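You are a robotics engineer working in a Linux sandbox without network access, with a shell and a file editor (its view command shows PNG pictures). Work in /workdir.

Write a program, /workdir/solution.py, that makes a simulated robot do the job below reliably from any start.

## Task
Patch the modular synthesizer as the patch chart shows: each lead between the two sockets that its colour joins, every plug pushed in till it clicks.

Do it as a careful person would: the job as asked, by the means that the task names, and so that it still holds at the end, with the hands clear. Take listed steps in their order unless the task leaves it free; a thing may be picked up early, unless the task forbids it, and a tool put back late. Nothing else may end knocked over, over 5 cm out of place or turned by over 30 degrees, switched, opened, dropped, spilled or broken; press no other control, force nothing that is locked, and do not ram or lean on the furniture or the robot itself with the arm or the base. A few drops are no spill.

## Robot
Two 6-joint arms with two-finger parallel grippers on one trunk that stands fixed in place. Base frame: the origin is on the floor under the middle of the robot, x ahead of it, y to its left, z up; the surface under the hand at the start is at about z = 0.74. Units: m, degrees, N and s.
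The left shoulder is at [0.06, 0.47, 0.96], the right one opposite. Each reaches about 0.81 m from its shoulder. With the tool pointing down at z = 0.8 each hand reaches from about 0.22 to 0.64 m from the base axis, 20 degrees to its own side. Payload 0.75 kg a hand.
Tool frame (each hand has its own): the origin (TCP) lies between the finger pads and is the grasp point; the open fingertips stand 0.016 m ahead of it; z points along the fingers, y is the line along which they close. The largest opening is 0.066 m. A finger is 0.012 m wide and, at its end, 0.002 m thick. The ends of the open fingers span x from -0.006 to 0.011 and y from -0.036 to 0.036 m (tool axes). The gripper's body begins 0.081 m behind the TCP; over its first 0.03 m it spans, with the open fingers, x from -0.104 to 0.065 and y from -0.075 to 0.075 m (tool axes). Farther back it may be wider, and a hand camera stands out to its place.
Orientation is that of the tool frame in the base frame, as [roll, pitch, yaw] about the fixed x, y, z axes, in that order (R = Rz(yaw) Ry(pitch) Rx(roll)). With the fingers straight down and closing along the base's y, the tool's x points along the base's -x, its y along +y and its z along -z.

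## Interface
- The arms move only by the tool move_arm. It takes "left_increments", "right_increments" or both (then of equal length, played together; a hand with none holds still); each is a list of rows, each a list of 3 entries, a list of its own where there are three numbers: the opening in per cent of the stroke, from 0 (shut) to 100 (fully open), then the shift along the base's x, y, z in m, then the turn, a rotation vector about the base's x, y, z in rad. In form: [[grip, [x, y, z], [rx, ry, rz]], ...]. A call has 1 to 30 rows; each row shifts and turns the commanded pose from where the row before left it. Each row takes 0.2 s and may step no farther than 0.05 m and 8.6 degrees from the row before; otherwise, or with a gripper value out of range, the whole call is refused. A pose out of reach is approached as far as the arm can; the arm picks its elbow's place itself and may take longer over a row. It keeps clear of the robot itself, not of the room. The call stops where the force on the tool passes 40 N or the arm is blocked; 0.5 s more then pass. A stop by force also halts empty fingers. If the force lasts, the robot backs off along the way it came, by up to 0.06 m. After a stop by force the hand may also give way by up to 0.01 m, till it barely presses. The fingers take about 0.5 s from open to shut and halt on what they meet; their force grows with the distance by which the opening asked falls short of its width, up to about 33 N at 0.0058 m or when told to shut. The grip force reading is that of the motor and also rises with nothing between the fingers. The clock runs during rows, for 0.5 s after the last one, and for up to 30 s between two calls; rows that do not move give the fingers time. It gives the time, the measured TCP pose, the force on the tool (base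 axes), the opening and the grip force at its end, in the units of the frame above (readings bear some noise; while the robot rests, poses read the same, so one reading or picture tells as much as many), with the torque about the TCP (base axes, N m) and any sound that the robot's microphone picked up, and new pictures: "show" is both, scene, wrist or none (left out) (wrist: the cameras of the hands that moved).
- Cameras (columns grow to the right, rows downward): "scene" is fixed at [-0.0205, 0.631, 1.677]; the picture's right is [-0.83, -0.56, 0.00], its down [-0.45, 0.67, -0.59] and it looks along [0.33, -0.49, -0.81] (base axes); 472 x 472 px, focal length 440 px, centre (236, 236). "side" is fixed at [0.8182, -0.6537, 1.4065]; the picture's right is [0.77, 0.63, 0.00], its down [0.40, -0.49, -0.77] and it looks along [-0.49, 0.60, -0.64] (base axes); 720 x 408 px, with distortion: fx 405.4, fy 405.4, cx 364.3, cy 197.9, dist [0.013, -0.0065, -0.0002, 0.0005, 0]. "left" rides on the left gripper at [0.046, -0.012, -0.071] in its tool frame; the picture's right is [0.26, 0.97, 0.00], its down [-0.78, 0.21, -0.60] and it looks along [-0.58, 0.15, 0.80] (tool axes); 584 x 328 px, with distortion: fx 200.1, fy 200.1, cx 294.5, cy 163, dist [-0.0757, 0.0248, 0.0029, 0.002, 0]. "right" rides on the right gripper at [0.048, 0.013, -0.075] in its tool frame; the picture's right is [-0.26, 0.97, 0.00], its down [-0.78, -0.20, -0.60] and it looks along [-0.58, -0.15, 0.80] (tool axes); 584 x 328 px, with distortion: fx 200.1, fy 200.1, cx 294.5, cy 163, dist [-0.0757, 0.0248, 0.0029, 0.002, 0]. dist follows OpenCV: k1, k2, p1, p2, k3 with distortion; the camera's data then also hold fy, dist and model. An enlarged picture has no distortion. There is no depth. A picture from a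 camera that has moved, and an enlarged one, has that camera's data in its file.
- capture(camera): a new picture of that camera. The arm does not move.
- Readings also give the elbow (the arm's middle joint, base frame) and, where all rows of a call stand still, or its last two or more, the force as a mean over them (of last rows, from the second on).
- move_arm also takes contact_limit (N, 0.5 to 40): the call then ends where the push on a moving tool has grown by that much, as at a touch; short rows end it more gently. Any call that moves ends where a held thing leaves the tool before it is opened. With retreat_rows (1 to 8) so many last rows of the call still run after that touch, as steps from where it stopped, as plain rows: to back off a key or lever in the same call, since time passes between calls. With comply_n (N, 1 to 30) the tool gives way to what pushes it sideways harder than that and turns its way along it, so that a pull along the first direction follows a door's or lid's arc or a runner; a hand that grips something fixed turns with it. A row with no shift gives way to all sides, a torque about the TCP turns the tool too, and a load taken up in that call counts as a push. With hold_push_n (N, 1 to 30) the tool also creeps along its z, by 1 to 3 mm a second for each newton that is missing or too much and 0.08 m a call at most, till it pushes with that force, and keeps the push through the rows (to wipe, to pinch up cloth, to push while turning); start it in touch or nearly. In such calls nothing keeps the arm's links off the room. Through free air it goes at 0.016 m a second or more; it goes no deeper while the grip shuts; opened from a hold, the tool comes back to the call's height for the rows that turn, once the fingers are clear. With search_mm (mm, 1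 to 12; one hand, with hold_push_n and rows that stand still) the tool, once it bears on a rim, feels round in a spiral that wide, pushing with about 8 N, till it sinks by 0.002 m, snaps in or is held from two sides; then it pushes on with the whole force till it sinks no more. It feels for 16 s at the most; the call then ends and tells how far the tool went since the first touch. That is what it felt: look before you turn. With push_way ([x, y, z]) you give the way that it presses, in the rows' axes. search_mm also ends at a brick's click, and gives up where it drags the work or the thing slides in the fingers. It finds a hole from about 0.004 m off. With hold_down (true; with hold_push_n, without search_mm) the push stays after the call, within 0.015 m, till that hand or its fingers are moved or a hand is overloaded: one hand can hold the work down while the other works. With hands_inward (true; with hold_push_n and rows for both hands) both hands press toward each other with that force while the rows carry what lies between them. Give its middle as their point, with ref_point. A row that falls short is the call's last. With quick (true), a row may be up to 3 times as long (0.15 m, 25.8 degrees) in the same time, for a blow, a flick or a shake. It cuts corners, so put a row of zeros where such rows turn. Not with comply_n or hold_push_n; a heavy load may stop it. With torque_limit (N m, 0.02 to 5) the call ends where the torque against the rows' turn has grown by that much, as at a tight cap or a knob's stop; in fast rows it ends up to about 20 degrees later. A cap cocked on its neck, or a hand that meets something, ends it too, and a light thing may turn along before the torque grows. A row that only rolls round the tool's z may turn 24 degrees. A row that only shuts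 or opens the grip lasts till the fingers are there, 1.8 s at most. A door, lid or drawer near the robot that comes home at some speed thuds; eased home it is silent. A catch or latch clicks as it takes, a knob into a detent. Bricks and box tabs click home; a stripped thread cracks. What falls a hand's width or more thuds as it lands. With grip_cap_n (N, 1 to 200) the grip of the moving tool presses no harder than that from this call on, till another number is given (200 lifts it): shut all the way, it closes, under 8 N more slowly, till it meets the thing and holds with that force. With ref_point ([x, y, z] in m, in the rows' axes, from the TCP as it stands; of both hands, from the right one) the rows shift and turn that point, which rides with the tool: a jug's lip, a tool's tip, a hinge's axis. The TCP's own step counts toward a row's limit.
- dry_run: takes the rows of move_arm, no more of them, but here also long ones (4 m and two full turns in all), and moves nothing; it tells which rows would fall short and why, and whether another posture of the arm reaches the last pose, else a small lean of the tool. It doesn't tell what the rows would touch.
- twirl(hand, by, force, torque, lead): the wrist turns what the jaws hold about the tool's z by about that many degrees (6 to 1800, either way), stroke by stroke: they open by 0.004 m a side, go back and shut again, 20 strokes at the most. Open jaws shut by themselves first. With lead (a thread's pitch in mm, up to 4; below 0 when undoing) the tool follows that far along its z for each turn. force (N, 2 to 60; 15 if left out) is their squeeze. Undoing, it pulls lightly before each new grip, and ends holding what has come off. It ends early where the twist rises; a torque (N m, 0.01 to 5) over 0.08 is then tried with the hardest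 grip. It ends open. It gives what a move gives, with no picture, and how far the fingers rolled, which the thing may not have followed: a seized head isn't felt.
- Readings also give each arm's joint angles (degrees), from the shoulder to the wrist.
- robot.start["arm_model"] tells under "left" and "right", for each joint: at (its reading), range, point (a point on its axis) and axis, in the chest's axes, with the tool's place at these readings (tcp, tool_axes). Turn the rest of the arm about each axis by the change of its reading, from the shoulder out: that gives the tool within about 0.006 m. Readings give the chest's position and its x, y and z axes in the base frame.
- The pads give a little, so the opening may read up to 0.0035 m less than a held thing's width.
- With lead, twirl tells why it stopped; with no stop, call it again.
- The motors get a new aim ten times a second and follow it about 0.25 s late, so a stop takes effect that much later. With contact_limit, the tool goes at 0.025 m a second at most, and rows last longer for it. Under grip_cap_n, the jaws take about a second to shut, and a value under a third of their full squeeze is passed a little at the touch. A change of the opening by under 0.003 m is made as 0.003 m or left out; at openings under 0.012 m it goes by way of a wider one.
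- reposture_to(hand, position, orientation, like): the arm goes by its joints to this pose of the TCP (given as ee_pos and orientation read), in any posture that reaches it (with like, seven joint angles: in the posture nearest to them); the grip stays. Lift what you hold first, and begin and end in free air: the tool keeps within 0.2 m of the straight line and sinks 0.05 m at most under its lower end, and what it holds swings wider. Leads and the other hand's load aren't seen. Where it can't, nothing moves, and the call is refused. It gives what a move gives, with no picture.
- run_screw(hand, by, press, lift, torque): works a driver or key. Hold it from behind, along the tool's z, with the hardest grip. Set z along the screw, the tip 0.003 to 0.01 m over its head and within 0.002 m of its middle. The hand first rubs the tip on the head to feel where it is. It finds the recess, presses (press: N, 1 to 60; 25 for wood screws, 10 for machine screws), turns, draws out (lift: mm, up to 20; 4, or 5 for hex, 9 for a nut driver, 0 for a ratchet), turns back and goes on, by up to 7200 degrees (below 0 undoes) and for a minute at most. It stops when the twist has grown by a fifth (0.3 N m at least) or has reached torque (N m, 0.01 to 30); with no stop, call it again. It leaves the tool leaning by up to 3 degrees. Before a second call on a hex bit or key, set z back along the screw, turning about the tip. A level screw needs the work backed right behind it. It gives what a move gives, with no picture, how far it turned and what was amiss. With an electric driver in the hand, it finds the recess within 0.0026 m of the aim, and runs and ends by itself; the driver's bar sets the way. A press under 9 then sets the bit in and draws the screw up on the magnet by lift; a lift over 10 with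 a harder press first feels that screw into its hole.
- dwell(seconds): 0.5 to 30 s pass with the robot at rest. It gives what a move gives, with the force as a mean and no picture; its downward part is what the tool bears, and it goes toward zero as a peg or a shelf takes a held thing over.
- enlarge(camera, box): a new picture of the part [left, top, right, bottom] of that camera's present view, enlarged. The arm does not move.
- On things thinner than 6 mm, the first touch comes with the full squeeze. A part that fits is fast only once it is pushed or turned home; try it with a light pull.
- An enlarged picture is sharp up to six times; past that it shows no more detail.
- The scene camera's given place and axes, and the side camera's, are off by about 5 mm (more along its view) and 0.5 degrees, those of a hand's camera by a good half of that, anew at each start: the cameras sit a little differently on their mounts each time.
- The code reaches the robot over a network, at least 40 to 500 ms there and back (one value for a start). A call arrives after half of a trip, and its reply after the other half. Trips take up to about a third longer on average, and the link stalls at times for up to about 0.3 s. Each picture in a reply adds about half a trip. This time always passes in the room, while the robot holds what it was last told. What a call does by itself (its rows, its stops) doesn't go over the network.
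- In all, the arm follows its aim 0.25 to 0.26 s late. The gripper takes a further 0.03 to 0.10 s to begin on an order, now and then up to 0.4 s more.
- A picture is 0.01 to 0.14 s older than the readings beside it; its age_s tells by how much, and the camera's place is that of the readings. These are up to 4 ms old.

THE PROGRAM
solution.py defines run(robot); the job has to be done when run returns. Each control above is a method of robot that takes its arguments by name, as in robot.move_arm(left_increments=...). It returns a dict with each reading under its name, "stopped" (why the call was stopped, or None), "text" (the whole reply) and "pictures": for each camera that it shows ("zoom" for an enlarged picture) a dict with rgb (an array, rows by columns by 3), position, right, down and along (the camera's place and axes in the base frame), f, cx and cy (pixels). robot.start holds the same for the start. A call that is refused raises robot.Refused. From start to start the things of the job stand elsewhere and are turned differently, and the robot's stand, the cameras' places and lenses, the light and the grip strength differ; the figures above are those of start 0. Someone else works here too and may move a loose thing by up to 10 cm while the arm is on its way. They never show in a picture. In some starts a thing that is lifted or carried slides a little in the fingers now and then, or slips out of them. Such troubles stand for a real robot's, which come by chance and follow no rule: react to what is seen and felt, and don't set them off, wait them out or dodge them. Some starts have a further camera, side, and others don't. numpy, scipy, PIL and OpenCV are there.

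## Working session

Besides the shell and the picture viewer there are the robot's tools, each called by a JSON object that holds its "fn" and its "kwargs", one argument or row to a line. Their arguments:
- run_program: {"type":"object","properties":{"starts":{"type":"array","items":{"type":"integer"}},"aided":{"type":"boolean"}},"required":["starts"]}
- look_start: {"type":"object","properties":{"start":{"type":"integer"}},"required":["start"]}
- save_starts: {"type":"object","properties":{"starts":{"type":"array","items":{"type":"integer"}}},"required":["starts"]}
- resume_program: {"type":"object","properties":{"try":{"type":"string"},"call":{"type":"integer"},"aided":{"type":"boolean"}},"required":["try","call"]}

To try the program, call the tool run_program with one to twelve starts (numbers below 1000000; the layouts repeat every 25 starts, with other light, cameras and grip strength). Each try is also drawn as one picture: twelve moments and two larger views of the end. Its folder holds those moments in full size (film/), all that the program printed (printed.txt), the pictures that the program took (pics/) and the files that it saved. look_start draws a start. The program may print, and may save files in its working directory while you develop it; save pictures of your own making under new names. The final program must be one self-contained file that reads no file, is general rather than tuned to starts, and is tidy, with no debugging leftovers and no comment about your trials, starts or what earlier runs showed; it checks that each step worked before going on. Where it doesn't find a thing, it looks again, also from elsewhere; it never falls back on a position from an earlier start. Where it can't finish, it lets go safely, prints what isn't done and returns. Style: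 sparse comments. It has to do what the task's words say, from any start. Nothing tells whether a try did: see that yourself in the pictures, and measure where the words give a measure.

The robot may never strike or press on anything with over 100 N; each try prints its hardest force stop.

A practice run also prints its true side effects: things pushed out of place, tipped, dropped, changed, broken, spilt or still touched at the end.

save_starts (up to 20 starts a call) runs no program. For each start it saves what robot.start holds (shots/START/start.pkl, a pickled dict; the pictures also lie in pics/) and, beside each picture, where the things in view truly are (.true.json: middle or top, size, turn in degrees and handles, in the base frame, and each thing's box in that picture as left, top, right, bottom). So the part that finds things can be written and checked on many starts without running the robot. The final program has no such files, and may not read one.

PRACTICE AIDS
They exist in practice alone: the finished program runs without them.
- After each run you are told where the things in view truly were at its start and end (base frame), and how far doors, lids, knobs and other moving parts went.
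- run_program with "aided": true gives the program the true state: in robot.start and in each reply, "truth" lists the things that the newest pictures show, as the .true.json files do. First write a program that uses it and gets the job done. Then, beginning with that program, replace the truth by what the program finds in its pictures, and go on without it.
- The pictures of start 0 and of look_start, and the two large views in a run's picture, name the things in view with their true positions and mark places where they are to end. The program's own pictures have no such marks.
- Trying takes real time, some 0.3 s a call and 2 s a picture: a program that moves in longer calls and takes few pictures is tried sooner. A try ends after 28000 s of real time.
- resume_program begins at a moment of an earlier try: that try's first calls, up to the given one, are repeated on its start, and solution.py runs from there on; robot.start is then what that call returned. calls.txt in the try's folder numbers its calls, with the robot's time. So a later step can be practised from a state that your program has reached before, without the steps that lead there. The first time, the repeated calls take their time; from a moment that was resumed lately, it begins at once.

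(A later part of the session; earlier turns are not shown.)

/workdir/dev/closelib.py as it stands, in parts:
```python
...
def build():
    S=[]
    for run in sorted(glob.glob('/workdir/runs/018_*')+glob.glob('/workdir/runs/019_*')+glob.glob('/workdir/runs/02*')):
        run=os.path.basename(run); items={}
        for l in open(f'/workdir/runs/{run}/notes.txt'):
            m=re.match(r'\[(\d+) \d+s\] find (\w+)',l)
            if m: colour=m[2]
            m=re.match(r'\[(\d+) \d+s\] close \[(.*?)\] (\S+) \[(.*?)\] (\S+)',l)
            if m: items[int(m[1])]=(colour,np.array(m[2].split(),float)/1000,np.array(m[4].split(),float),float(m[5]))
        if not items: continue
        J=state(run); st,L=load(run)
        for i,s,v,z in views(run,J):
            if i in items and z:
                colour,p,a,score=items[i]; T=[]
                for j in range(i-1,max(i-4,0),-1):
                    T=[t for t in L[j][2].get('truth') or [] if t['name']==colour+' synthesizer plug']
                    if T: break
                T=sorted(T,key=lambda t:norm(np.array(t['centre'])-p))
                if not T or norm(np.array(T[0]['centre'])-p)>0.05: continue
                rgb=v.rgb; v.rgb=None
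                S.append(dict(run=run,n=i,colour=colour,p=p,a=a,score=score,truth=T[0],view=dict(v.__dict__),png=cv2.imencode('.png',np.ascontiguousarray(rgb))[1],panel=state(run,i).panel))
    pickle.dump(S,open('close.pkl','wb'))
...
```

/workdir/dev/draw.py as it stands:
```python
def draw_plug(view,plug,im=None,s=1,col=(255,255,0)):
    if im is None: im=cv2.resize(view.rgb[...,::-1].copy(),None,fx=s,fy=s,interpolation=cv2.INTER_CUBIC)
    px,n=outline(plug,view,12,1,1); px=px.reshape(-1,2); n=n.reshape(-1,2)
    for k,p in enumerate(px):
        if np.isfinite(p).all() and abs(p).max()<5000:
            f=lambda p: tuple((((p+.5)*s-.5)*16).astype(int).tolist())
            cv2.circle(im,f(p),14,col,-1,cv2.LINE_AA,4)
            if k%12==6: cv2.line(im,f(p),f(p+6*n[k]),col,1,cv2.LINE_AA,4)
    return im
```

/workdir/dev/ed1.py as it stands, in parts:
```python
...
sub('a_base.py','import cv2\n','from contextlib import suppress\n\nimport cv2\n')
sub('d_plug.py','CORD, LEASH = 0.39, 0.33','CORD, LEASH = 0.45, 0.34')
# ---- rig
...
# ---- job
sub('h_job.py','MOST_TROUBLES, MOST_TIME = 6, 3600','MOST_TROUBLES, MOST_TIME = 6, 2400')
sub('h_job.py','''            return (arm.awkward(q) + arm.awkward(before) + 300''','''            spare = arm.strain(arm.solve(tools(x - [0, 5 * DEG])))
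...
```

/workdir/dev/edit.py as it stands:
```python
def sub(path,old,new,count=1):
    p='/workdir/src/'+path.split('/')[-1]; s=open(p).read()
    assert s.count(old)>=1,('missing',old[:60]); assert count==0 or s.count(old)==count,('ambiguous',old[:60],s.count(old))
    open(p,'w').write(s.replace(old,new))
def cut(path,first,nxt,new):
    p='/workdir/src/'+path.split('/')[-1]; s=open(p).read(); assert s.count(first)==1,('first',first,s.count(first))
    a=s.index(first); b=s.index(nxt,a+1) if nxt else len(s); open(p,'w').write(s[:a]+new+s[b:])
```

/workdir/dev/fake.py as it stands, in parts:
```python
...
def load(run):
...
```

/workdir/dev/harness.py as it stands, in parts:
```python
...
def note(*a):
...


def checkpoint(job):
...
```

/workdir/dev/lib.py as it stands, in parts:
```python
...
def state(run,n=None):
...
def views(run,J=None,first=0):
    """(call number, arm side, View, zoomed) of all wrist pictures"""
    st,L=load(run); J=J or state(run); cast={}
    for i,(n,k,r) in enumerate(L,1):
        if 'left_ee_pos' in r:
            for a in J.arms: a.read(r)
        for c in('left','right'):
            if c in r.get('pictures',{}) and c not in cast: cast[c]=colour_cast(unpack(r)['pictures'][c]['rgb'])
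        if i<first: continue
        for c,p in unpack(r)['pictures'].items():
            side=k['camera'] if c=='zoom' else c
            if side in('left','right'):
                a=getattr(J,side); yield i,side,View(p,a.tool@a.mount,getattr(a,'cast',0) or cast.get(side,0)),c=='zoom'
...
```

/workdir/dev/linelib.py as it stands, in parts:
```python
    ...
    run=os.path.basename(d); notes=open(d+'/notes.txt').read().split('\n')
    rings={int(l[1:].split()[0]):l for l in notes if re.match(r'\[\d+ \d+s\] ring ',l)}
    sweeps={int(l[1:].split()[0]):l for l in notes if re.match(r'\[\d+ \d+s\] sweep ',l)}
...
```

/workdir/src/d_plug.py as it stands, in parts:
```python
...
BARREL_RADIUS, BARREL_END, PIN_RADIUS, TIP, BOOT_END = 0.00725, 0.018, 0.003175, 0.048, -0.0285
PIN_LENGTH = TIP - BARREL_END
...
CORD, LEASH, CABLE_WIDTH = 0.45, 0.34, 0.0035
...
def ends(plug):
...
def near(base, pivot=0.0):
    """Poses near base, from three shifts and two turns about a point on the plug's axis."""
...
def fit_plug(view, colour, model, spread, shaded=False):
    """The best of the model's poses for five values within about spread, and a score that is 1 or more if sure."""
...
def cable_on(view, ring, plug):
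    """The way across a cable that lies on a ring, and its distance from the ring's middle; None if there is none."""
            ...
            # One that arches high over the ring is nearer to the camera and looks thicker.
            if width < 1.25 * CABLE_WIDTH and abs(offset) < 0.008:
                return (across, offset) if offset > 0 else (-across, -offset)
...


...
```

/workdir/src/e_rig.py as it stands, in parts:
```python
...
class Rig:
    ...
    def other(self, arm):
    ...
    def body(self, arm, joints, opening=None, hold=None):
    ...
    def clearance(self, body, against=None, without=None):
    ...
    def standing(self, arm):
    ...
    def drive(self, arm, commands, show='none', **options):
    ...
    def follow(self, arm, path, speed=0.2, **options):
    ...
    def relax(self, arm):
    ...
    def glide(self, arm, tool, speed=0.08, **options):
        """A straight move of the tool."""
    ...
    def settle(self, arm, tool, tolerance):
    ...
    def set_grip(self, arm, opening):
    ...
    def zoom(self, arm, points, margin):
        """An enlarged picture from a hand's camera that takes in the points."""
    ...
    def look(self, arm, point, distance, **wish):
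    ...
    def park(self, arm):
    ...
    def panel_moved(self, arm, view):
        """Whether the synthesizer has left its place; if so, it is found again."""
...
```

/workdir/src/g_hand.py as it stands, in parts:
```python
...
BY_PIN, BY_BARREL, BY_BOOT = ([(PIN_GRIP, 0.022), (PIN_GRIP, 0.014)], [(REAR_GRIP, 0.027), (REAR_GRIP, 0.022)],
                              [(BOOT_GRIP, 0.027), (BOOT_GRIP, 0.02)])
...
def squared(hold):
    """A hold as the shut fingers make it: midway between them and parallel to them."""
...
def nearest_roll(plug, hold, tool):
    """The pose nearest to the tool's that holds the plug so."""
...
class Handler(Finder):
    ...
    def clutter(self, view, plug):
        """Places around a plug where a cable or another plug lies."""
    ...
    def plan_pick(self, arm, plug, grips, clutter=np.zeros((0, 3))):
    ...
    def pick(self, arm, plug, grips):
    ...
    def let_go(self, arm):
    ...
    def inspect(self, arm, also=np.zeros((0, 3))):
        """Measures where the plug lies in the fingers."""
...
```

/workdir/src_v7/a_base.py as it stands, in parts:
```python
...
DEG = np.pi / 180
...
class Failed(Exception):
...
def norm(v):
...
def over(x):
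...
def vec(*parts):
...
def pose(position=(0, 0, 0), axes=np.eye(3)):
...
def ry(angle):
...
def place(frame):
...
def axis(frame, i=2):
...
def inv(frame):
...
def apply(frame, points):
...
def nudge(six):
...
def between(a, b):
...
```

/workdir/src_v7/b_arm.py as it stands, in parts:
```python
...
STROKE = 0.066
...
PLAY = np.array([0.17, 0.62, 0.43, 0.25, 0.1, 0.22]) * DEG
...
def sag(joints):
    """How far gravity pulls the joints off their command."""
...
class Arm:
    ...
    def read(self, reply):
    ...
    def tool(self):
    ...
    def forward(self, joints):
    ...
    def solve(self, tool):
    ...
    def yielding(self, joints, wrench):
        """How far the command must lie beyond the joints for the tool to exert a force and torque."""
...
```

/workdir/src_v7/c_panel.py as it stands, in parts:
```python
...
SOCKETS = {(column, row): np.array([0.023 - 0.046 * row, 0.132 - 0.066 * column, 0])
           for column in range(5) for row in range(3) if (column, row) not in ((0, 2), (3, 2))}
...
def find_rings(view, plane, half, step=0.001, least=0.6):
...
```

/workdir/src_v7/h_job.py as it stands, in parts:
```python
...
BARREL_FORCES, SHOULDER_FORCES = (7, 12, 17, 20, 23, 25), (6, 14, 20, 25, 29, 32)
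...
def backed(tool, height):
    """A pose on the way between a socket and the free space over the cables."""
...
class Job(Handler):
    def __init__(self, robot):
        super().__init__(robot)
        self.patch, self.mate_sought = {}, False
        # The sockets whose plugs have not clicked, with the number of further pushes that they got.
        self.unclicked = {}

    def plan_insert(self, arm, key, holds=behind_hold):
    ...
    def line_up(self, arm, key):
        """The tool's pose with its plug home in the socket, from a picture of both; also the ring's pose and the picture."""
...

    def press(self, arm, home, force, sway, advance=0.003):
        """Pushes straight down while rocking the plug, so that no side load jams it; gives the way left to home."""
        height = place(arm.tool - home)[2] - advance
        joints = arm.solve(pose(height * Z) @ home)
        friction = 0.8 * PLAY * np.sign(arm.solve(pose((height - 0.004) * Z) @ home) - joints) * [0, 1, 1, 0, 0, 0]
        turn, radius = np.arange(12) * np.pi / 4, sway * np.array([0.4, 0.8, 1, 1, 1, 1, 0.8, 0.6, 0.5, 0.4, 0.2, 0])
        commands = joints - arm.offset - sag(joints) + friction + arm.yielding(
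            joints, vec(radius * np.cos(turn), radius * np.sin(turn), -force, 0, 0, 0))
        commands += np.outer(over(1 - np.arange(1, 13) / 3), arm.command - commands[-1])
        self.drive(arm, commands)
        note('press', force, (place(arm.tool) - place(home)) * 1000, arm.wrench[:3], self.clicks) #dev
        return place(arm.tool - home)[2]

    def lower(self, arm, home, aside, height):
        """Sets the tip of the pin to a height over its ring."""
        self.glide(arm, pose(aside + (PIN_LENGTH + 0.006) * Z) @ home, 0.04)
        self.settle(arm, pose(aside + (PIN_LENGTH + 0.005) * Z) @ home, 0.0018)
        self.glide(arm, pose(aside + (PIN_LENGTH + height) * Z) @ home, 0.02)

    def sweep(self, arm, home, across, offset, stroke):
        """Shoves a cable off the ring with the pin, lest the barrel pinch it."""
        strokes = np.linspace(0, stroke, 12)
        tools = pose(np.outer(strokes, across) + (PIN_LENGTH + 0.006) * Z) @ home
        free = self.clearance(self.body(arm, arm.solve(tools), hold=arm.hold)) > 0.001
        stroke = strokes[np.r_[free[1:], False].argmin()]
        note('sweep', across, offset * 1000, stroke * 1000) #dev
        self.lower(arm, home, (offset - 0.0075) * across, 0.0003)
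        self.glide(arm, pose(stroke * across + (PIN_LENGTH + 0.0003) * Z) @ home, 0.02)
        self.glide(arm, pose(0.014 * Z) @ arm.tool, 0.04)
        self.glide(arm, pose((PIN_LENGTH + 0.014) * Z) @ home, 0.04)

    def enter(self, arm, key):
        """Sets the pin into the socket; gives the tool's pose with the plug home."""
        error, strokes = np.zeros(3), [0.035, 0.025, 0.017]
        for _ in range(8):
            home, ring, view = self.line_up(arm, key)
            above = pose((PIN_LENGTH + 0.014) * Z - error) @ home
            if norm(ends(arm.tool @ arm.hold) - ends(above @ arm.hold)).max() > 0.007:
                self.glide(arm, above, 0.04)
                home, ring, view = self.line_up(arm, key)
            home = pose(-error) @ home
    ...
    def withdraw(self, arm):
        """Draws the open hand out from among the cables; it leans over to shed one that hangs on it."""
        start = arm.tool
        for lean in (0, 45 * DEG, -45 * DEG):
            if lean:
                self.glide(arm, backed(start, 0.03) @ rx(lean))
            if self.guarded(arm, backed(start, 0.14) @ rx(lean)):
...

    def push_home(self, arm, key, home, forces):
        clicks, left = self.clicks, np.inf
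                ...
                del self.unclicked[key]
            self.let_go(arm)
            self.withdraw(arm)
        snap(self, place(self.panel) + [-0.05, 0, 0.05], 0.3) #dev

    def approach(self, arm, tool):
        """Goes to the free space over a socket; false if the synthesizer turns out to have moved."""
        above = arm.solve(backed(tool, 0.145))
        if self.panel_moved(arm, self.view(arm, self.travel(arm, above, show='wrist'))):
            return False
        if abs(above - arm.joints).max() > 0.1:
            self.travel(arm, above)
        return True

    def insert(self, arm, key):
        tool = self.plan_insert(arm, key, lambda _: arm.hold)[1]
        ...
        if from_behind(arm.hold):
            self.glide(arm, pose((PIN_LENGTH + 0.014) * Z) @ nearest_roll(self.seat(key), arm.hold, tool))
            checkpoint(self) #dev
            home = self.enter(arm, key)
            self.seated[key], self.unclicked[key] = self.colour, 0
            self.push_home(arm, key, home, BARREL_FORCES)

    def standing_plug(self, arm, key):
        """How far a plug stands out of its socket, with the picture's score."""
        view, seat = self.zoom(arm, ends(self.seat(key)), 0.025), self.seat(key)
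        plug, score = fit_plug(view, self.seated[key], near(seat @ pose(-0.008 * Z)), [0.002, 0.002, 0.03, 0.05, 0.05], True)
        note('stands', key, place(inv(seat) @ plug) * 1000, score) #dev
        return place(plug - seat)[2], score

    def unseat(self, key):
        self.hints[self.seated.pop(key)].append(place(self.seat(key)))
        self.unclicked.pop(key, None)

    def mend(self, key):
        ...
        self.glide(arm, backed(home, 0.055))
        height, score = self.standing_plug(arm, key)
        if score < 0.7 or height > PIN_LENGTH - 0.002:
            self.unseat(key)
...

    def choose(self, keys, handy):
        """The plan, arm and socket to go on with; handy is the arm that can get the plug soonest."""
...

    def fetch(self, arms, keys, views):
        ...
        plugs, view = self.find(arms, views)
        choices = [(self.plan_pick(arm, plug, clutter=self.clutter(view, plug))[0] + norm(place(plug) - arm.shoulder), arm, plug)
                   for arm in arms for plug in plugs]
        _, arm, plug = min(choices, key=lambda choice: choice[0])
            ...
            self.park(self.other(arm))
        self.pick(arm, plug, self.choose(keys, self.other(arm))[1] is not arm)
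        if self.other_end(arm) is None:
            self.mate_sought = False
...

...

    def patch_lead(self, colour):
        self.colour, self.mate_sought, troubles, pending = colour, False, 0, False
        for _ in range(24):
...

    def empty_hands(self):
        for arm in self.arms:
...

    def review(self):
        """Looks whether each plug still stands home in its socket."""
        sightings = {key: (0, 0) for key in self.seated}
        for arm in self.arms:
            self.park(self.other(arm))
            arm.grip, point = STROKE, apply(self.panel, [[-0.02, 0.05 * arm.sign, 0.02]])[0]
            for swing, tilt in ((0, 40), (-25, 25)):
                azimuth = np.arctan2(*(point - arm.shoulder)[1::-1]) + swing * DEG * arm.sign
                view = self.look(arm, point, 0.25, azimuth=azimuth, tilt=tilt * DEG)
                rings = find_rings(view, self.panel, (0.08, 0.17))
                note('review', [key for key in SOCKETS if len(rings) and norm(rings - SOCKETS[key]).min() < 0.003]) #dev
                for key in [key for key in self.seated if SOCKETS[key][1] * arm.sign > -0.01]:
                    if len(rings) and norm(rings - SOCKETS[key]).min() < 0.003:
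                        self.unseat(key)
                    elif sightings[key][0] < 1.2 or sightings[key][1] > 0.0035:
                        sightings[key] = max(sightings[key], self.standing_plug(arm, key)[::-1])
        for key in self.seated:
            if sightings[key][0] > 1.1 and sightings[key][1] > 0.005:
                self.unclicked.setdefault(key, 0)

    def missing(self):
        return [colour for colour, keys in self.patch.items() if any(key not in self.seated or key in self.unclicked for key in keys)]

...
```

View /workdir/view/m1.png

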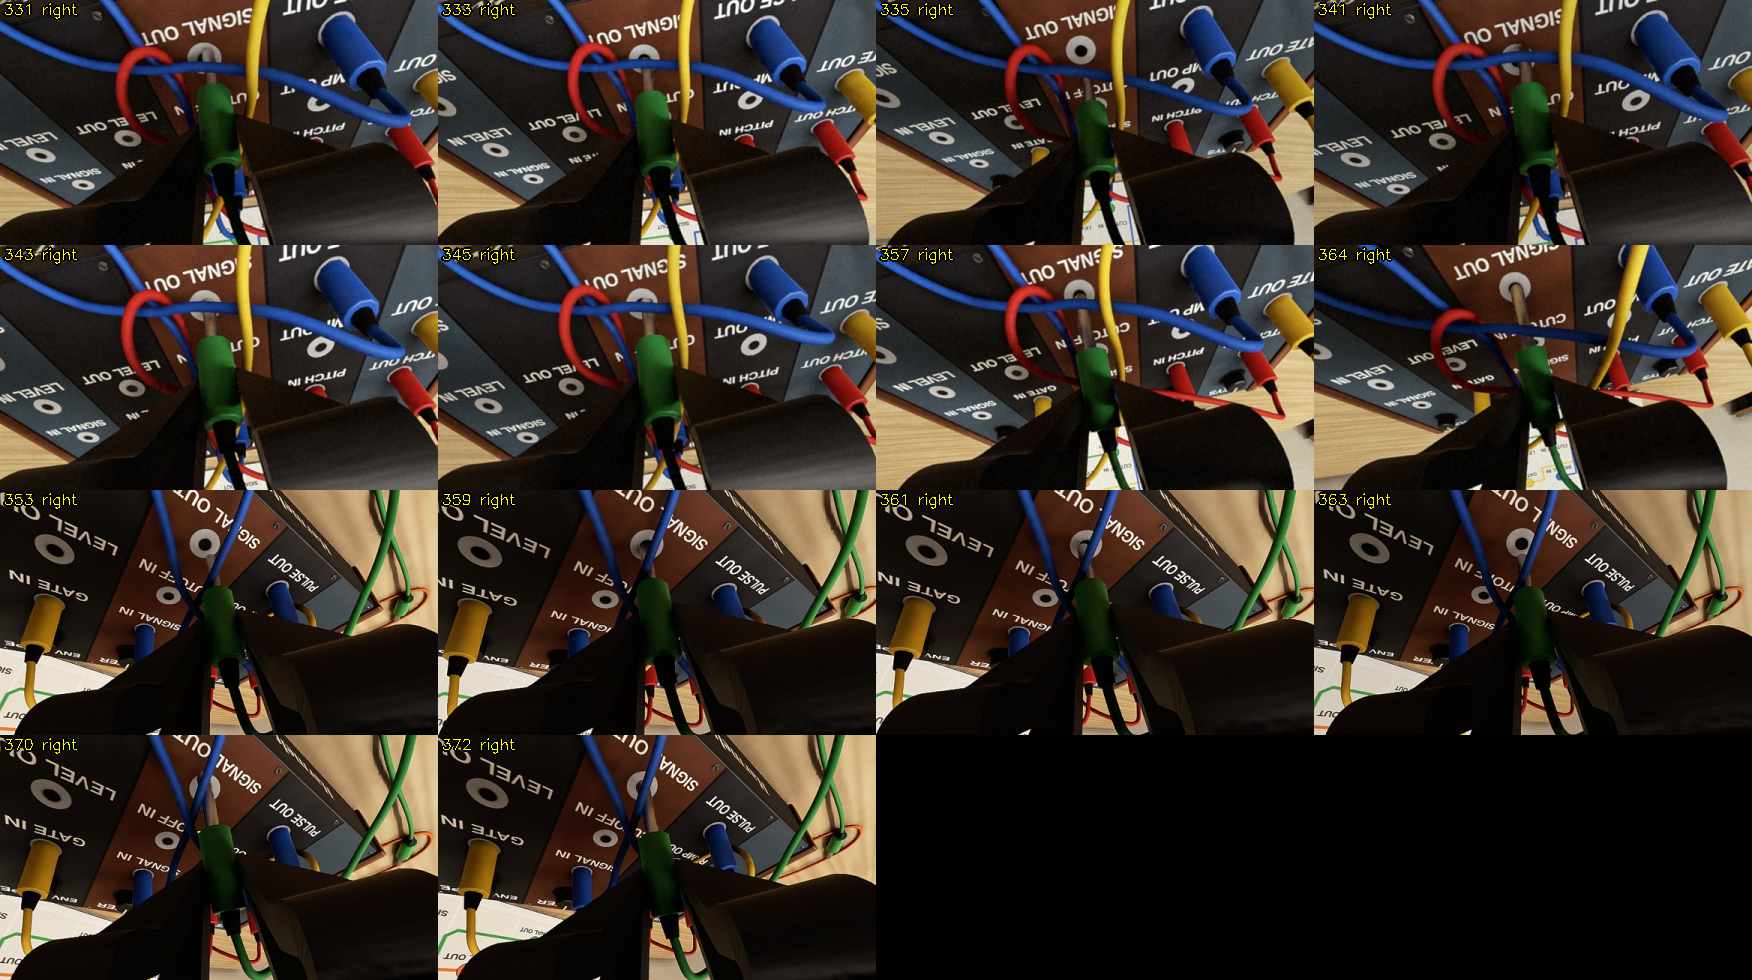

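```bash
cd /workdir/dev; cat handlib.py th.py; python3 - <<'EOF'
from lib import *
st,L=load('020_start116')
for i in (370,):
    n,k,r=L[i-1]; print(n,k,[t for t in r['truth'] if 'green' in t['name']])
EOF
```

```text
from lib import *
S=pickle.load(open('/workdir/dev/hand.pkl','rb'))
def hview(d): return View(dict(rgb=cv2.imdecode(d['png'],1),f=d['f'][0],fy=d['f'][1],cx=d['centre'][0],cy=d['centre'][1]),d['pose'],d['cast'])
def show(d,hold=None,gamma=0.6,m=None):
    v=hview(d); im=(255*(v.rgb/255.)**gamma).astype(np.uint8) if m is None else np.repeat((m.clip(0,1)*255).astype(np.uint8)[...,None],3,2)
    im=np.ascontiguousarray(im[...,::-1]); px=outline(d['tool']@(d['hold'] if hold is None else hold),v,12,1,1)[0]
    for p in np.nan_to_num(px.reshape(-1,2)): cv2.circle(im,tuple((p*16).astype(int).clip(-9999,99999).tolist()),14,(255,0,255),-1,cv2.LINE_AA,4)
    c=np.nan_to_num(v.project(ends(d['tool']@d['last']))).mean(0); x=int(np.clip(c[0]-130,0,im.shape[1]-260))
    return im[:,x:x+260]
from handlib import *
from multiprocessing import Pool
import time
def flat(h): return pose(place(h)*[1,0,1])@ry(grip_angle(h))
def one(run):
    out={}; last={}
    for i,d in enumerate(S):
        if d['run']!=run: continue
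        key=(d['side'],d['anchor'].tobytes()); h=last.get(key,d['anchor']); v=hview(d)
        model=slipped(d['tool']@flat(h),grip_place(h)); F=[]
        for spread,pen in SPREADS:
            plug,score=fit_plug(v,d['colour'],model,spread,True); F.append((score-pen,len(F),plug))
            if max(F)[0]>GOOD[len(F)-1]: break
        score,which,plug=max(F); h=inv(d['tool'])@plug
        if score>0.8: last[key]=h
        out[i]=(h,score,which,[f[0] for f in F])
    return out
SPREADS=[(np.full(5,1.5),0),(np.full(5,3.0),0.1),([2.5,2,2.5,2,4.3],0.15)]; GOOD=[9,1.45,9]
def errors(H):
    E={}
    for run in sorted({d['run'] for d in S}):
        for side in('left','right'):
            I=[i for i in H if S[i]['run']==run and S[i]['side']==side and S[i]['truth']]
            if len(I)<5: continue
            P=np.array([apply(S[i]['tool']@H[i],[[0,0,0.00975]])[0] for i in I]); Q=np.array([S[i]['truth']['centre'] for i in I]); c=P.mean(0)
            f=lambda x:(apply(nudge(x),P-c)+c-Q)
            x=least_squares(lambda x:np.r_[f(x).ravel()/0.0007,x[3:]/0.03],np.r_[np.median(Q-P,0),0,0,0],loss='cauchy').x
            for i,e in zip(I,f(x)): E[i]=norm(e)*1000
    return E
if __name__=='__main__':
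    R={}
    with Pool(2) as p:
        for o in p.map(one,sorted({d['run'] for d in S if d['run'][:3]=='018'}),1): R.update(o)
    pickle.dump(R,open('th.pkl','wb'))
    for name,H in (('old',{i:S[i]['hold'] for i in R}),('new',{i:R[i][0] for i in R})):
        E=errors(H); e=np.array(list(E.values())); print(name,len(e),np.percentile(e,[50,90,95,99]),(e>2.5).sum(),(e>5).sum())
    print('scores',np.percentile([r[1] for r in R.values()],[1,2,5,10,50]),np.bincount([r[2] for r in R.values()]))
    T=[i for i in E if E[i]>2.5 or R[i][1]<0.9]; print(len(T)); T=T[::len(T)//28+1]
    montage([show(S[i],R[i][0]) for i in T],7,'/workdir/view/m1.png',0.85,['%s %d %.1f w%d e%.0f'%(S[i]['run'][-2:],S[i]['n'],R[i][1],R[i][2],E[i]) for i in T])
enlarge {'camera': 'right', 'box': [242, 11, 356, 232]} [{'name': 'green synthesizer lead', 'centre': [0.401, 0.163, 0.797], 'corners': [[0.388, 0.327, 0.751], [0.366, 0.109, 0.777], [0.466, 0.067, 0.881], [0.388, 0.327, 0.751]], 'top_z': 0.899}, {'name': 'green synthesizer plug', 'centre': [0.399, 0.361, 0.748], 'size': [0.015, 0.015, 0.076], 'yaw': -121.0, 'tilt': 86, 'foot_top_z': [0.738, 0.758]}, {'name': 'green synthesizer plug', 'centre': [0.459, 0.057, 0.847], 'size': [0.015, 0.015, 0.076], 'yaw': -5.0, 'tilt': 19, 'foot_top_z': [0.808, 0.886]}]
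```

```bash
cd /workdir/dev; cat > tt.py <<'EOF'
from lib import *
import re
def table(run):
    notes=open(f'/workdir/runs/{run}/notes.txt').read().split('\n')
    rings={int(l[1:].split()[0]):l for l in notes if re.match(r'\[\d+ \d+s\] ring ',l)}
    hand={int(l[1:].split()[0]):l for l in notes if re.match(r'\[\d+ \d+s\] in hand ',l)}
    ev={int(l[1:].split()[0]):l.split()[2] for l in notes if re.match(r'\[\d+ \d+s\] (sweep|stalled) ',l)}
    st,L=load(run); J=state(run); out=[]
    for i,(n,k,r) in enumerate(L,1):
        if 'left_ee_pos' in r:
            for a in J.arms: a.read(r)
        if i in rings and i in hand:
            w=re.sub(r'[\[\]]',' ',hand[i]).split(); a=getattr(J,w[4]); ang=float(w[8]); K=state(run,i)
            tip=place(a.tool)+0.02*axis(a.tool)
            T=[t for t in r.get('truth',[]) if t['name']==K.colour+' synthesizer plug' and norm(np.array(t['centre'])-tip)<0.03]
            if not T: continue
            t=T[0]; est=axis(a.tool@ry(ang*DEG))
            tipz=float(re.sub(r'[\[\]]',' ',rings[i]).split()[-1])
            out.append((i,ang,np.arccos(-est[2])/DEG,t['tilt'],tipz,t['foot_top_z'][0]*1000-801,ev.get(i,''),float(w[-2])))
    return out
if __name__=='__main__':
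    for run in sys.argv[1:]:
        print(run,' | '.join('%d a%.0f t%.0f/%.0f z%.0f/%.0f %s'%(o[:6]+(o[6][:3],)) for o in table(run)))
EOF
python3 tt.py 020_start116 020_start121 020_start104 020_start118
```

```text
020_start116 69 a23 t1/0 z20/18  | 97 a26 t0/1 z17/16  | 150 a24 t0/1 z15/13  | 177 a29 t4/0 z16/14  | 183 a25 t4/4 z2/-2 sta | 185 a26 t2/4 z11/8  | 191 a26 t1/0 z1/-2 sta | 193 a26 t1/1 z10/7  | 246 a33 t1/1 z14/12  | 285 a24 t0/0 z15/13  | 340 a27 t1/0 z12/10 swe | 347 a27 t0/1 z10/8 swe | 353 a26 t0/0 z11/9  | 359 a29 t2/1 z-1/-3 sta | 361 a28 t2/1 z4/2  | 363 a28 t0/0 z10/8 swe | 370 a31 t4/19 z8/7  | 404 a27 t1/0 z12/9  | 444 a26 t1/1 z11/10  | 502 a27 t2/1 z13/11  | 532 a26 t1/0 z17/16 
020_start121 68 a30 t0/0 z19/17  | 95 a24 t0/0 z15/14  | 155 a26 t1/0 z18/17  | 183 a23 t0/0 z17/14  | 240 a26 t1/1 z11/10  | 270 a26 t0/1 z12/12  | 325 a20 t4/1 z15/14  | 331 a29 t8/5 z-0/-2 sta | 333 a27 t7/6 z10/8  | 335 a19 t8/2 z16/14  | 341 a14 t7/8 z-3/-2 sta | 343 a16 t3/9 z8/8  | 345 a27 t11/12 z14/11 swe | 351 a30 t3/15 z9/9 swe | 357 a35 t6/20 z14/13 swe | 389 a20 t3/1 z16/15 swe | 396 a27 t7/11 z16/13 swe | 403 a29 t2/4 z15/13 swe | 409 a37 t8/15 z15/12  | 411 a35 t2/8 z13/12  | 417 a42 t7/11 z-1/-3 sta | 419 a44 t9/12 z9/8  | 421 a44 t1/3 z13/14  | 475 a25 t1/1 z11/10  | 534 a24 t0/1 z13/12 swe | 541 a23 t0/0 z14/13 swe | 548 a24 t1/1 z15/14  | 581 a24 t1/1 z12/10 
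020_start104 70 a35 t0/1 z20/17  | 98 a27 t1/1 z16/13  | 152 a27 t1/0 z16/13  | 180 a24 t0/1 z14/10  | 232 a24 t1/1 z12/9  | 263 a27 t1/1 z13/11 swe | 270 a46 t18/15 z13/10  | 272 a44 t1/3 z14/12  | 328 a22 t2/1 z13/11 swe | 335 a25 t2/10 z12/10 swe | 342 a25 t1/8 z13/11 swe | 349 a28 t2/9 z13/11  | 355 a30 t2/10 z-1/-3 sta | 357 a32 t4/10 z9/8  | 363 a36 t4/10 z-1/-3 sta | 365 a43 t10/10 z9/8  | 367 a43 t0/0 z14/13  | 414 a23 t0/1 z14/12  | 465 a24 t0/0 z12/9  | 516 a24 t0/1 z11/10 
020_start118 64 a27 t1/0 z19/17  | 94 a25 t1/1 z12/11  | 146 a26 t1/0 z12/11  | 173 a25 t0/1 z15/13  | 233 a26 t1/1 z15/14  | 239 a28 t0/1 z0/-1 sta | 241 a28 t1/1 z6/5  | 243 a27 t1/2 z11/9  | 286 a26 t1/1 z16/13  | 339 a27 t0/1 z17/16  | 368 a24 t0/0 z13/13  | 426 a28 t1/1 z13/11  | 433 a26 t3/4 z1/-2 sta | 435 a25 t3/3 z7/5  | 437 a26 t1/0 z17/15  | 466 a26 t1/2 z11/10  | 472 a25 t2/3 z0/-2 sta | 474 a25 t3/2 z8/7 
```

```bash
cd /workdir/dev; cat > /tmp/e2.py <<'EOF'
import sys; sys.path.insert(0,'/workdir/dev')
from edit import *
sub('d_plug.py','if width < 1.25 * CABLE_WIDTH and abs(offset) < 0.008:','if width < 1.12 * CABLE_WIDTH and abs(offset) < 0.008:')
H='h_job.py'
cut(H,'    def press(self','    def push_home(self','''    def press(self, arm, home, force, sway, advance=0.003):
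        """Pushes straight down, or pulls, while rocking the plug, so that no side load jams it; gives the way left to home."""
        height = place(arm.tool - home)[2] - advance * np.sign(force)
        joints, farther = (arm.solve(pose((height - step * np.sign(force)) * Z) @ home) for step in (0, 0.004))
        friction = 0.8 * PLAY * np.sign(farther - joints) * [0, 1, 1, 0, 0, 0]
        turn, radius = np.arange(12) * np.pi / 4, sway * np.array([0.4, 0.8, 1, 1, 1, 1, 0.8, 0.6, 0.5, 0.4, 0.2, 0])
        commands = joints - arm.offset - sag(joints) + friction + arm.yielding(
            joints, vec(radius * np.cos(turn), radius * np.sin(turn), -force, 0, 0, 0))
        commands += np.outer(over(1 - np.arange(1, 13) / 3), arm.command - commands[-1])
        self.drive(arm, commands)
        note('press', force, (place(arm.tool) - place(home)) * 1000, arm.wrench[:3], self.clicks) #dev
        return place(arm.tool - home)[2]

    def lower(self, arm, home, aside, height):
        """Sets the tip of the pin to a height over its ring."""
        self.glide(arm, pose(aside + (PIN_LENGTH + 0.006) * Z) @ home, 0.04)
        self.settle(arm, pose(aside + (PIN_LENGTH + 0.005) * Z) @ home, 0.0018)
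        self.glide(arm, pose(aside + (PIN_LENGTH + height) * Z) @ home, 0.02)

    def within_room(self, arm, tools, shifts):
        """Joint angles for poses that are shifted aside as far as the knobs and the other plugs allow."""
        joints = arm.solve(pose(np.linspace(0, 1, 9)[:, None, None] * shifts) @ tools)
        free = self.clearance(self.body(arm, joints, hold=arm.hold), self.standing(self.other(arm))) > 0.002
        return joints[free[1:].cumprod(0).sum(0), np.arange(len(shifts))]

    def circle(self, arm, goal, turns, radius):
        """Goes to a pose in circles, so that cables slip off the barrel's shoulder and are not dragged down to the ring."""
        turn = np.arange(1, 12 * turns + 4) / 12
        tools = arm.tool @ nudge(np.minimum(turn / max(turns - 1, 0.25), 1)[:, None] * between(arm.tool, goal))
        radii = radius * np.minimum(3 * np.minimum(turn, turn[-1] - turn), 1)
        path = self.within_room(arm, tools, radii[:, None] * vec(np.cos(2 * np.pi * turn), np.sin(2 * np.pi * turn), 0))
        self.follow(arm, path, 0.055)

    def sweep(self, arm, home, across, offset, stroke):
        """Shoves a cable off the ring with the pin, lest the barrel pinch it."""
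        note('sweep', across, offset * 1000, stroke * 1000) #dev
        end = arm.forward(self.within_room(arm, pose((PIN_LENGTH + 0.006) * Z) @ home, stroke * across[None])[0])
        self.lower(arm, home, (offset - 0.0075) * across, 0.001)
        self.glide(arm, pose(-0.005 * Z) @ end, 0.02)

    def enter(self, arm, key, home):
        """Sets the pin into the socket; gives the tool's pose with the plug home."""
        error, strokes, turns = np.zeros(3), [0.03, 0.02], 5
        for _ in range(7):
            self.circle(arm, pose((PIN_LENGTH + 0.014) * Z) @ home, turns, 0.012)
            if self.pinches.get(key) and turns > 3:
                self.circle(arm, pose((PIN_LENGTH + 0.007) * Z) @ home, 2, 0.014 + 0.01 * self.pinches[key])
            home, ring, view = self.line_up(arm, key)
            above = pose((PIN_LENGTH + 0.014) * Z - error) @ home
            if norm(ends(arm.tool @ arm.hold) - ends(above @ arm.hold)).max() > 0.007:
                self.glide(arm, above, 0.04)
                home, ring, view = self.line_up(arm, key)
            home = pose(-error) @ home
            cable = cable_on(view, ring, arm.tool @ arm.hold)
            if cable and strokes:
                self.sweep(arm, home, *cable, strokes.pop())
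            else:
                self.lower(arm, home, 0, -0.003)
                left = place(arm.tool - home)[2]
                note('down', (place(arm.tool) - place(home)) * 1000, arm.wrench[:3]) #dev
                for _ in range(3):
                    before, left = left, self.press(arm, home, 2.5, 2, 0.004)
                    if left < PIN_LENGTH - 0.006:
                        return home
                    if before - left < 0.001:
                        break
                error = self.stalled(arm, key)
            self.glide(arm, pose(0.05 * Z) @ arm.tool)
            home, turns = self.line_up(arm, key)[0], 3
        raise Failed('the pin did not find its socket')

    def stalled(self, arm, key):
        """The error in the place of a tip that rests on the ring, which tells its distance better than a picture does."""
        self.relax(arm)
        _, ring, view = self.line_up(arm, key)
        sight = ends(arm.tool @ arm.hold)[1] + PIN_RADIUS * Z - place(view.pose)
        error = sight * ((place(ring) + PIN_RADIUS * Z - place(view.pose))[2] / sight[2] - 1)
        note('stalled', error * 1000) #dev
        return error * (norm(error) < 0.004)

    def withdraw(self, arm):
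        start = arm.tool
        self.let_go(arm)
        self.glide(arm, backed(start @ pose(-0.05 * Z), 0.14))

''')
sub(H,'''            self.let_go(arm)
            self.withdraw(arm)
''','''            self.withdraw(arm)
''')
sub(H,'''        start = arm.tool
        self.let_go(arm)
        self.glide(arm, backed(start @ pose(-0.05 * Z), 0.14))
''','''        self.let_go(arm)
        self.glide(arm, backed(arm.tool, 0.14))

    def draw_out(self, arm, home):
        force, left = 5, place(arm.tool - home)[2]
        for _ in range(16):
            before, left = left, self.press(arm, home, -force, 4)
            if left > PIN_LENGTH + 0.002:
                return self.glide(arm, backed(arm.tool, 0.1))
            force = min(force + 5, 28) if left - before < 0.003 else max(force - 8, 5)
        self.relax(arm)
        self.withdraw(arm)
        raise Failed('the plug is stuck')
''')
sub(H,'''            self.glide(arm, pose((PIN_LENGTH + 0.014) * Z) @ nearest_roll(self.seat(key), arm.hold, tool))
            checkpoint(self) #dev
            home = self.enter(arm, key)
''','''            checkpoint(self) #dev
            home = self.enter(arm, key, nearest_roll(self.seat(key), arm.hold, tool))
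''')
cut(H,'    def standing_plug(self','    def unseat(self','''    def standing_plug(self, arm, key):
        """The picture's score for a plug in a socket, how far it stands out, and whether the ring looks bare."""
        view, seat = self.zoom(arm, ends(self.seat(key)), 0.025), self.seat(key)
        plug, score = fit_plug(view, self.seated[key], near(seat @ pose(-0.008 * Z)), [0.002, 0.002, 0.03, 0.05, 0.05], True)
        bare = (norm(find_rings(view, self.panel @ pose(SOCKETS[key]), (0.02, 0.02))) < 0.003).any()
        note('stands', key, place(inv(seat) @ plug) * 1000, score, bare) #dev
        return score, place(plug - seat)[2], bare

''')
cut(H,'        height, score = self.standing_plug(arm, key)\n        if score < 0.7','    def choose(self','''        score, height, bare = self.standing_plug(arm, key)
        height = np.clip(height, 0, PIN_LENGTH) if score > 0.9 else 0.004
        if score > 0.9 or not bare:
            on_plug = pose((height + 0.003 * (holds is shoulder_hold)) * Z) @ home
            self.glide(arm, on_plug, 0.04)
            self.settle(arm, on_plug, 0.0015)
            self.set_grip(arm, 0)
            note('on plug', arm.opening * 1000) #dev
        if not 0.004 < arm.opening < 0.02:
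            self.unseat(key)
            raise Failed('the plug does not stand in its socket')
        if holds is shoulder_hold:
            self.unclicked[key] += 1
            return self.push_home(arm, key, home, SHOULDER_FORCES)
        hold = inv(arm.tool) @ pose(height * Z) @ self.seat(key)
        self.draw_out(arm, pose(-height * Z) @ arm.tool)
        self.unseat(key)
        arm.hold, self.pinches[key] = squared(hold), self.pinches.get(key, 0) + 1
        raise Failed('the plug did not click')

''')
sub(H,'''        # The sockets whose plugs have not clicked, with the number of further pushes that they got.
        self.unclicked = {}
''','''        # The sockets whose plugs have not clicked, with the further pushes that they got, and how often each was drawn out.
        self.unclicked, self.pinches = {}, {}
''')
sub(H,'self.patch, self.mate_sought = {}, False','self.patch, self.mate_sought, self.troubles = {}, False, 0')
cut(H,'    def review(self','    def missing(self','''    def review(self):
        """Looks whether each plug still stands home in its socket."""
        sightings = {key: [(0, 0, False)] for key in self.seated}
        for arm in self.arms:
            self.park(self.other(arm))
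            arm.grip, point = STROKE, apply(self.panel, [[-0.02, 0.05 * arm.sign, 0.02]])[0]
            for swing, tilt in ((0, 40), (-25, 25)):
                azimuth = np.arctan2(*(point - arm.shoulder)[1::-1]) + swing * DEG * arm.sign
                self.panel_moved(arm, self.look(arm, point, 0.25, azimuth=azimuth, tilt=tilt * DEG))
                for key, seen in sightings.items():
                    if SOCKETS[key][1] * arm.sign > -0.01 and (max(seen)[0] < 1.2 or max(seen)[1] > 0.0035):
                        seen.append(self.standing_plug(arm, key))
        for key, seen in sightings.items():
            if max(seen)[0] < 0.9 and any(bare for _, _, bare in seen):
                self.unseat(key)
            elif max(seen)[0] > 1.1 and max(seen)[1] > 0.005:
                self.unclicked.setdefault(key, 0)

''')
sub(H,'''self.plan_pick(arm, plug, clutter=self.clutter(view, plug))[0] + norm(place(plug) - arm.shoulder), arm, plug)
                   for arm''','''self.plan_pick(arm, plug, BY_PIN + BY_BARREL, self.clutter(view, plug))[0]
                    + norm(place(plug) - arm.shoulder), arm, plug) for arm''')
sub(H,'''        self.pick(arm, plug, self.choose(keys, self.other(arm))[1] is not arm)
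''','''        passed_on = self.choose(keys, self.other(arm))[1] is not arm
        self.pick(arm, plug, BY_PIN + BY_BARREL if passed_on != (self.troubles % 3 == 2) else BY_BARREL + BY_PIN)
        self.inspect(arm)
''')
s=open('/workdir/src/h_job.py').read()
a=s.index('    def patch_lead(self'); b=s.index('    def empty_hands')
t=s[a:b].replace('troubles','self.troubles').replace('self.colour, self.mate_sought, self.troubles, pending = colour, False, 0, False','self.colour, self.mate_sought, self.troubles, pending = colour, False, 0, False')
open('/workdir/src/h_job.py','w').write(s[:a]+t+s[b:])
EOF
python3 /tmp/e2.py; grep -n "troubles" ../src/h_job.py; cat harness.py | sed -n 1,200p | grep -n "def restore" -A14
```

```text
32:        self.patch, self.mate_sought, self.troubles = {}, False, 0
269:        self.pick(arm, plug, BY_PIN + BY_BARREL if passed_on != (self.troubles % 3 == 2) else BY_BARREL + BY_PIN)
324:        self.colour, self.mate_sought, self.troubles, pending = colour, False, 0, False
332:                    self.recover(self.troubles % 3 == 0)
334:                if self.troubles >= MOST_TROUBLES or not keys + loose:
342:                self.troubles, pending = self.troubles + 1, True
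343:                if self.troubles > MOST_TROUBLES + 1:
67:def restore(path, robot):
68-    job = _rich(pickle.load(open(path, 'rb')), {}); job.robot = robot
69-    return job
70-
71-
72-def snap(job, point, half=0.2):
73-    if not hasattr(job.robot, 'file'): return
74-    """Outside pictures for the developer."""
75-    for cam in (['side'] if 'side' in _CAMS else ['scene']):
76-        v = View(_CAMS[cam], camera_pose(_CAMS[cam])); u = v.project(np.array([point]))[0]; r = v.f[0] * half / norm(point - place(v.pose))
77-        box = np.r_[np.clip(u - r, 0, v.size - 10), np.clip(u + r, 10, v.size)].astype(int).tolist()
78-        p = job.robot.enlarge(camera=cam, box=box)['pictures']['zoom']
79-        cv2.imwrite('snap_%03d_%s.jpg' % (job.robot.n, cam), p['rgb'][..., ::-1])
80-
81-
```

```bash
cd /workdir/dev; python3 - <<'EOF'
from edit import *
sub('h_job.py','self.panel_moved(arm, self.look(arm, point, 0.25, azimuth=azimuth, tilt=tilt * DEG))','self.look(arm, point, 0.25, azimuth=azimuth, tilt=tilt * DEG)')
EOF
for r in 103 104 105 112; do echo $r $(ls ../runs/020_start$r/state_* | sed 's/.*state_//; s/.pkl//' | sort -n | tr '\n' ' '); done; cat p1.py | head -70; cat build.py; sed -n 1,66p harness.py
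```

```text
103 25 41 53 65 69 81 93 97 111 125 138 150 154 167 178 182 197 210 221 232 236 250 262 268 293 314 328 330 335 369 384 395 405 409 429 440 447 459 474 485 496 500 513 524 531
104 26 43 55 65 69 82 93 97 110 124 137 147 151 164 175 179 193 206 217 227 231 244 256 262 286 300 311 323 327 385 398 409 413 425 439 450 460 464 482 499 510 515
105 25 40 51 62 66 80 92 96 110 125 137 150 154 169 181 185 200 217 229 241 245 262 274 280 299 317 341 353 363 376 379 384 431 449 473 487 500 510 513 517 532 543 549 564 580 592 604 608 622 634 638 672 685 697 701
112 25 38 49 59 63 76 88 92 105 119 130 140 144 157 168 172 184 198 210 220 224 237 249 262 266 278 292 305 316 320
from lay import *
import time
# offline dry check of the planners and the step logic on the layouts
class Dry(Job):
    def follow(s,arm,path,*a,**k):
        b=s.body(arm,path,hold=arm.hold); g=s.clearance(b,s.standing(s.other(arm))); h=s.headroom(b)
        if g.min()<-0.004 or (h.min()<-0.005 and min(h[0],h[-1])>0): s.log.append(f'{arm.side[0]}{g.min()*1000:.0f}/{h.min()*1000:.0f}')
        t=s.other_end(arm)
        if t is not None and arm.hold is not None:
            r=norm(boot(arm.forward(path)@arm.hold)-t).max()
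            if r>0.35 and r>norm(boot(arm.tool@arm.hold)-t)+0.005: s.log.append(f'T{r*1000:.0f}')
        arm.reading=path[-1]-arm.offset; arm.opening=arm.grip if arm.hold is None else arm.opening; return {}
    def set_grip(s,arm,o): arm.grip=arm.opening=o
    def take(s,arm,plug):
        arm.hold=inv(arm.tool)@plug; arm.opening=0.0047 if grip_place(arm.hold)>0.02 else 0.0137; s.log.append(f'[{arm.side[0]} {grip_angle(arm.hold)/DEG:.0f} {grip_place(arm.hold)*1000:.0f}]')
    def inspect(s,*a): pass
    def zoom(s,*a): pass
    def view(s,*a): pass
    def panel_moved(s,*a): return False
    def clutter(s,*a): return np.zeros((0,3))
    def locate(s,v,c,g): return s.target,1
    def raised(s,v,p): return p
    def call(s,*a,**k): pass
    def find(s,arms,views=0):
        s.hints[s.colour]=[place(p) for p in s.P[s.colour]]; return list(s.P[s.colour]),s.left.lens
    def pick(s,arm,plug,by_pin):
        s.target=plug; Job.pick(s,arm,plug,by_pin); s.P[s.colour]=[p for p in s.P[s.colour] if p is not plug]
    def hoist(s,arm,view):
        Job.hoist(s,arm,view); p=s.hints[s.colour][0]; d=unit((p-s.ready_place(arm))*[1,1,0])
        s.P[s.colour]=[facing(p-0.048*d+0.003*Z,d)]
    def put_down(s,arm):
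        h=arm.hold; s.log.append('PUTDOWN'); Job.put_down(s,arm); s.P[s.colour].append(facing([*s.hints[s.colour][-1][:2],s.table+BARREL_RADIUS],X))
    def enter(s,arm,key): s.log.append(str(key).replace(' ','')); return nearest_roll(s.seat(key),arm.hold,arm.tool)
    def press(s,arm,home,*a): arm.reading=arm.solve(home)-arm.offset; s.clicks+=1; return 0
    def relax(s,arm): pass
    def plan_handover(s,g,h):
        r=Job.plan_handover(s,g,h)
        if r[0]>0.8: s.log.append(f'H{r[0]:.1f}')
        return r
import lib; lib.fit_plug=lambda v,c,model,*a: (model(np.zeros(5)),2); lib.snap=lambda *a:0; lib.checkpoint=lambda *a:0
PATCH={'blue':[(1,2),(2,0)],'red':[(0,0),(1,0)],'yellow':[(0,1),(3,0)],'green':[(2,2),(4,0)],'orange':[(3,1),(4,1)]}
def dry(s):
    J,P,_=layout(s); J.__class__=Dry; J.P=P; J.patch=PATCH; return J
if __name__=='__main__':
  for s in map(int,sys.argv[1:]):
    J=dry(s); print('layout',s,place(J.panel),round(np.arctan2(J.panel[1,0],J.panel[0,0])/DEG))
    for c in PATCH:
        if len(J.P.get(c,[]))<2: J.seated.update({k:c for k in PATCH[c]}); continue
        J.log=[]; t=time.time(); J.patch_lead(c); print('  ',c[0],round(time.time()-t),' '.join(J.log),flush=True)
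import sys,glob
parts=sorted(glob.glob('/workdir/src/[a-z]_*.py'))
s=''.join(open(f).read() for f in parts)
if len(sys.argv)>1:
    s=s.replace('def run(robot):','def real_run(robot):')+open('/workdir/dev/harness.py').read()+'\n'+open(sys.argv[1]).read()
else:
    s='\n'.join(l for l in s.split('\n') if not l.rstrip().endswith('#dev'))
open('/workdir/solution.py','w').write(s); compile(s,'solution.py','exec'); print(len(s.split('\n')),'lines')


# ======== development harness ========
import pickle, time, traceback, os
np.set_printoptions(precision=2, suppress=True, linewidth=220)


def _pack(reply):
    out = dict(reply)
    out['pictures'] = {k: dict(p, rgb=cv2.imencode('.png', np.ascontiguousarray(p['rgb']))[1]) for k, p in reply.get('pictures', {}).items()}
    return out


class Recorder:
    def __init__(self, robot):
        self.inner, self.start, self.Refused, self.n, self.time = robot, robot.start, robot.Refused, globals().get('FIRST', 0), 0
        self.file = open('log.pkl', 'wb'); pickle.dump(dict(_pack(robot.start), first=self.n), self.file)
        self.last = robot.start

    def __getattr__(self, name):
        def call(**k):
            r = getattr(self.inner, name)(**k); self.n += 1
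            pickle.dump((name, k, _pack(r)), self.file); self.file.flush()
            self.time = r.get('time', self.time); self.last = r
            x = [l for l in r['text'].split('\n') if not l.startswith(('left_', 'right_', 'chest', 'time', 'left joints', 'right joints', 'truth'))]
            if x and name == 'move_arm': note('#', r['stopped'], [l[:400] for l in x])
            return r
        return call


_REC = [None]
def note(*a):
    r = _REC[0]
    line = ' '.join([('[%d %.0fs]' % (r.n, r.time)) if r else ''] + [('%.2f' % x) if isinstance(x, float) else str(x) for x in a])
    with open('notes.txt', 'a') as f: f.write(line + '\n')
    if os.environ.get('ECHO'): print(line)


def checkpoint(job):
    if not hasattr(job.robot, 'file'): return
    r = job.robot; job.robot = None
    pickle.dump({k: v for k, v in job.__dict__.items()} if False else _plain(job), open('state_%d.pkl' % r.n, 'wb')); job.robot = r
    note('checkpoint')


def _plain(x, memo=None):
    memo = {} if memo is None else memo
    if id(x) in memo: return memo[id(x)]
    if type(x).__module__ == Rig.__module__:
        out = memo[id(x)] = {'__class__': type(x).__name__}
        out.update({k: _plain(v, memo) for k, v in x.__dict__.items() if k != 'rgb'}); return out
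    if isinstance(x, list): return [_plain(v, memo) for v in x]
    if isinstance(x, dict): return {k: _plain(v, memo) for k, v in x.items()}
    return x


def _rich(x, memo):
    if id(x) in memo: return memo[id(x)]
    if isinstance(x, dict) and '__class__' in x:
        out = memo[id(x)] = object.__new__(globals()[x['__class__']])
        out.__dict__.update({k: _rich(v, memo) for k, v in x.items() if k != '__class__'}); return out
    if isinstance(x, list): return [_rich(v, memo) for v in x]
    if isinstance(x, dict): return {k: _rich(v, memo) for k, v in x.items()}
    return x
```

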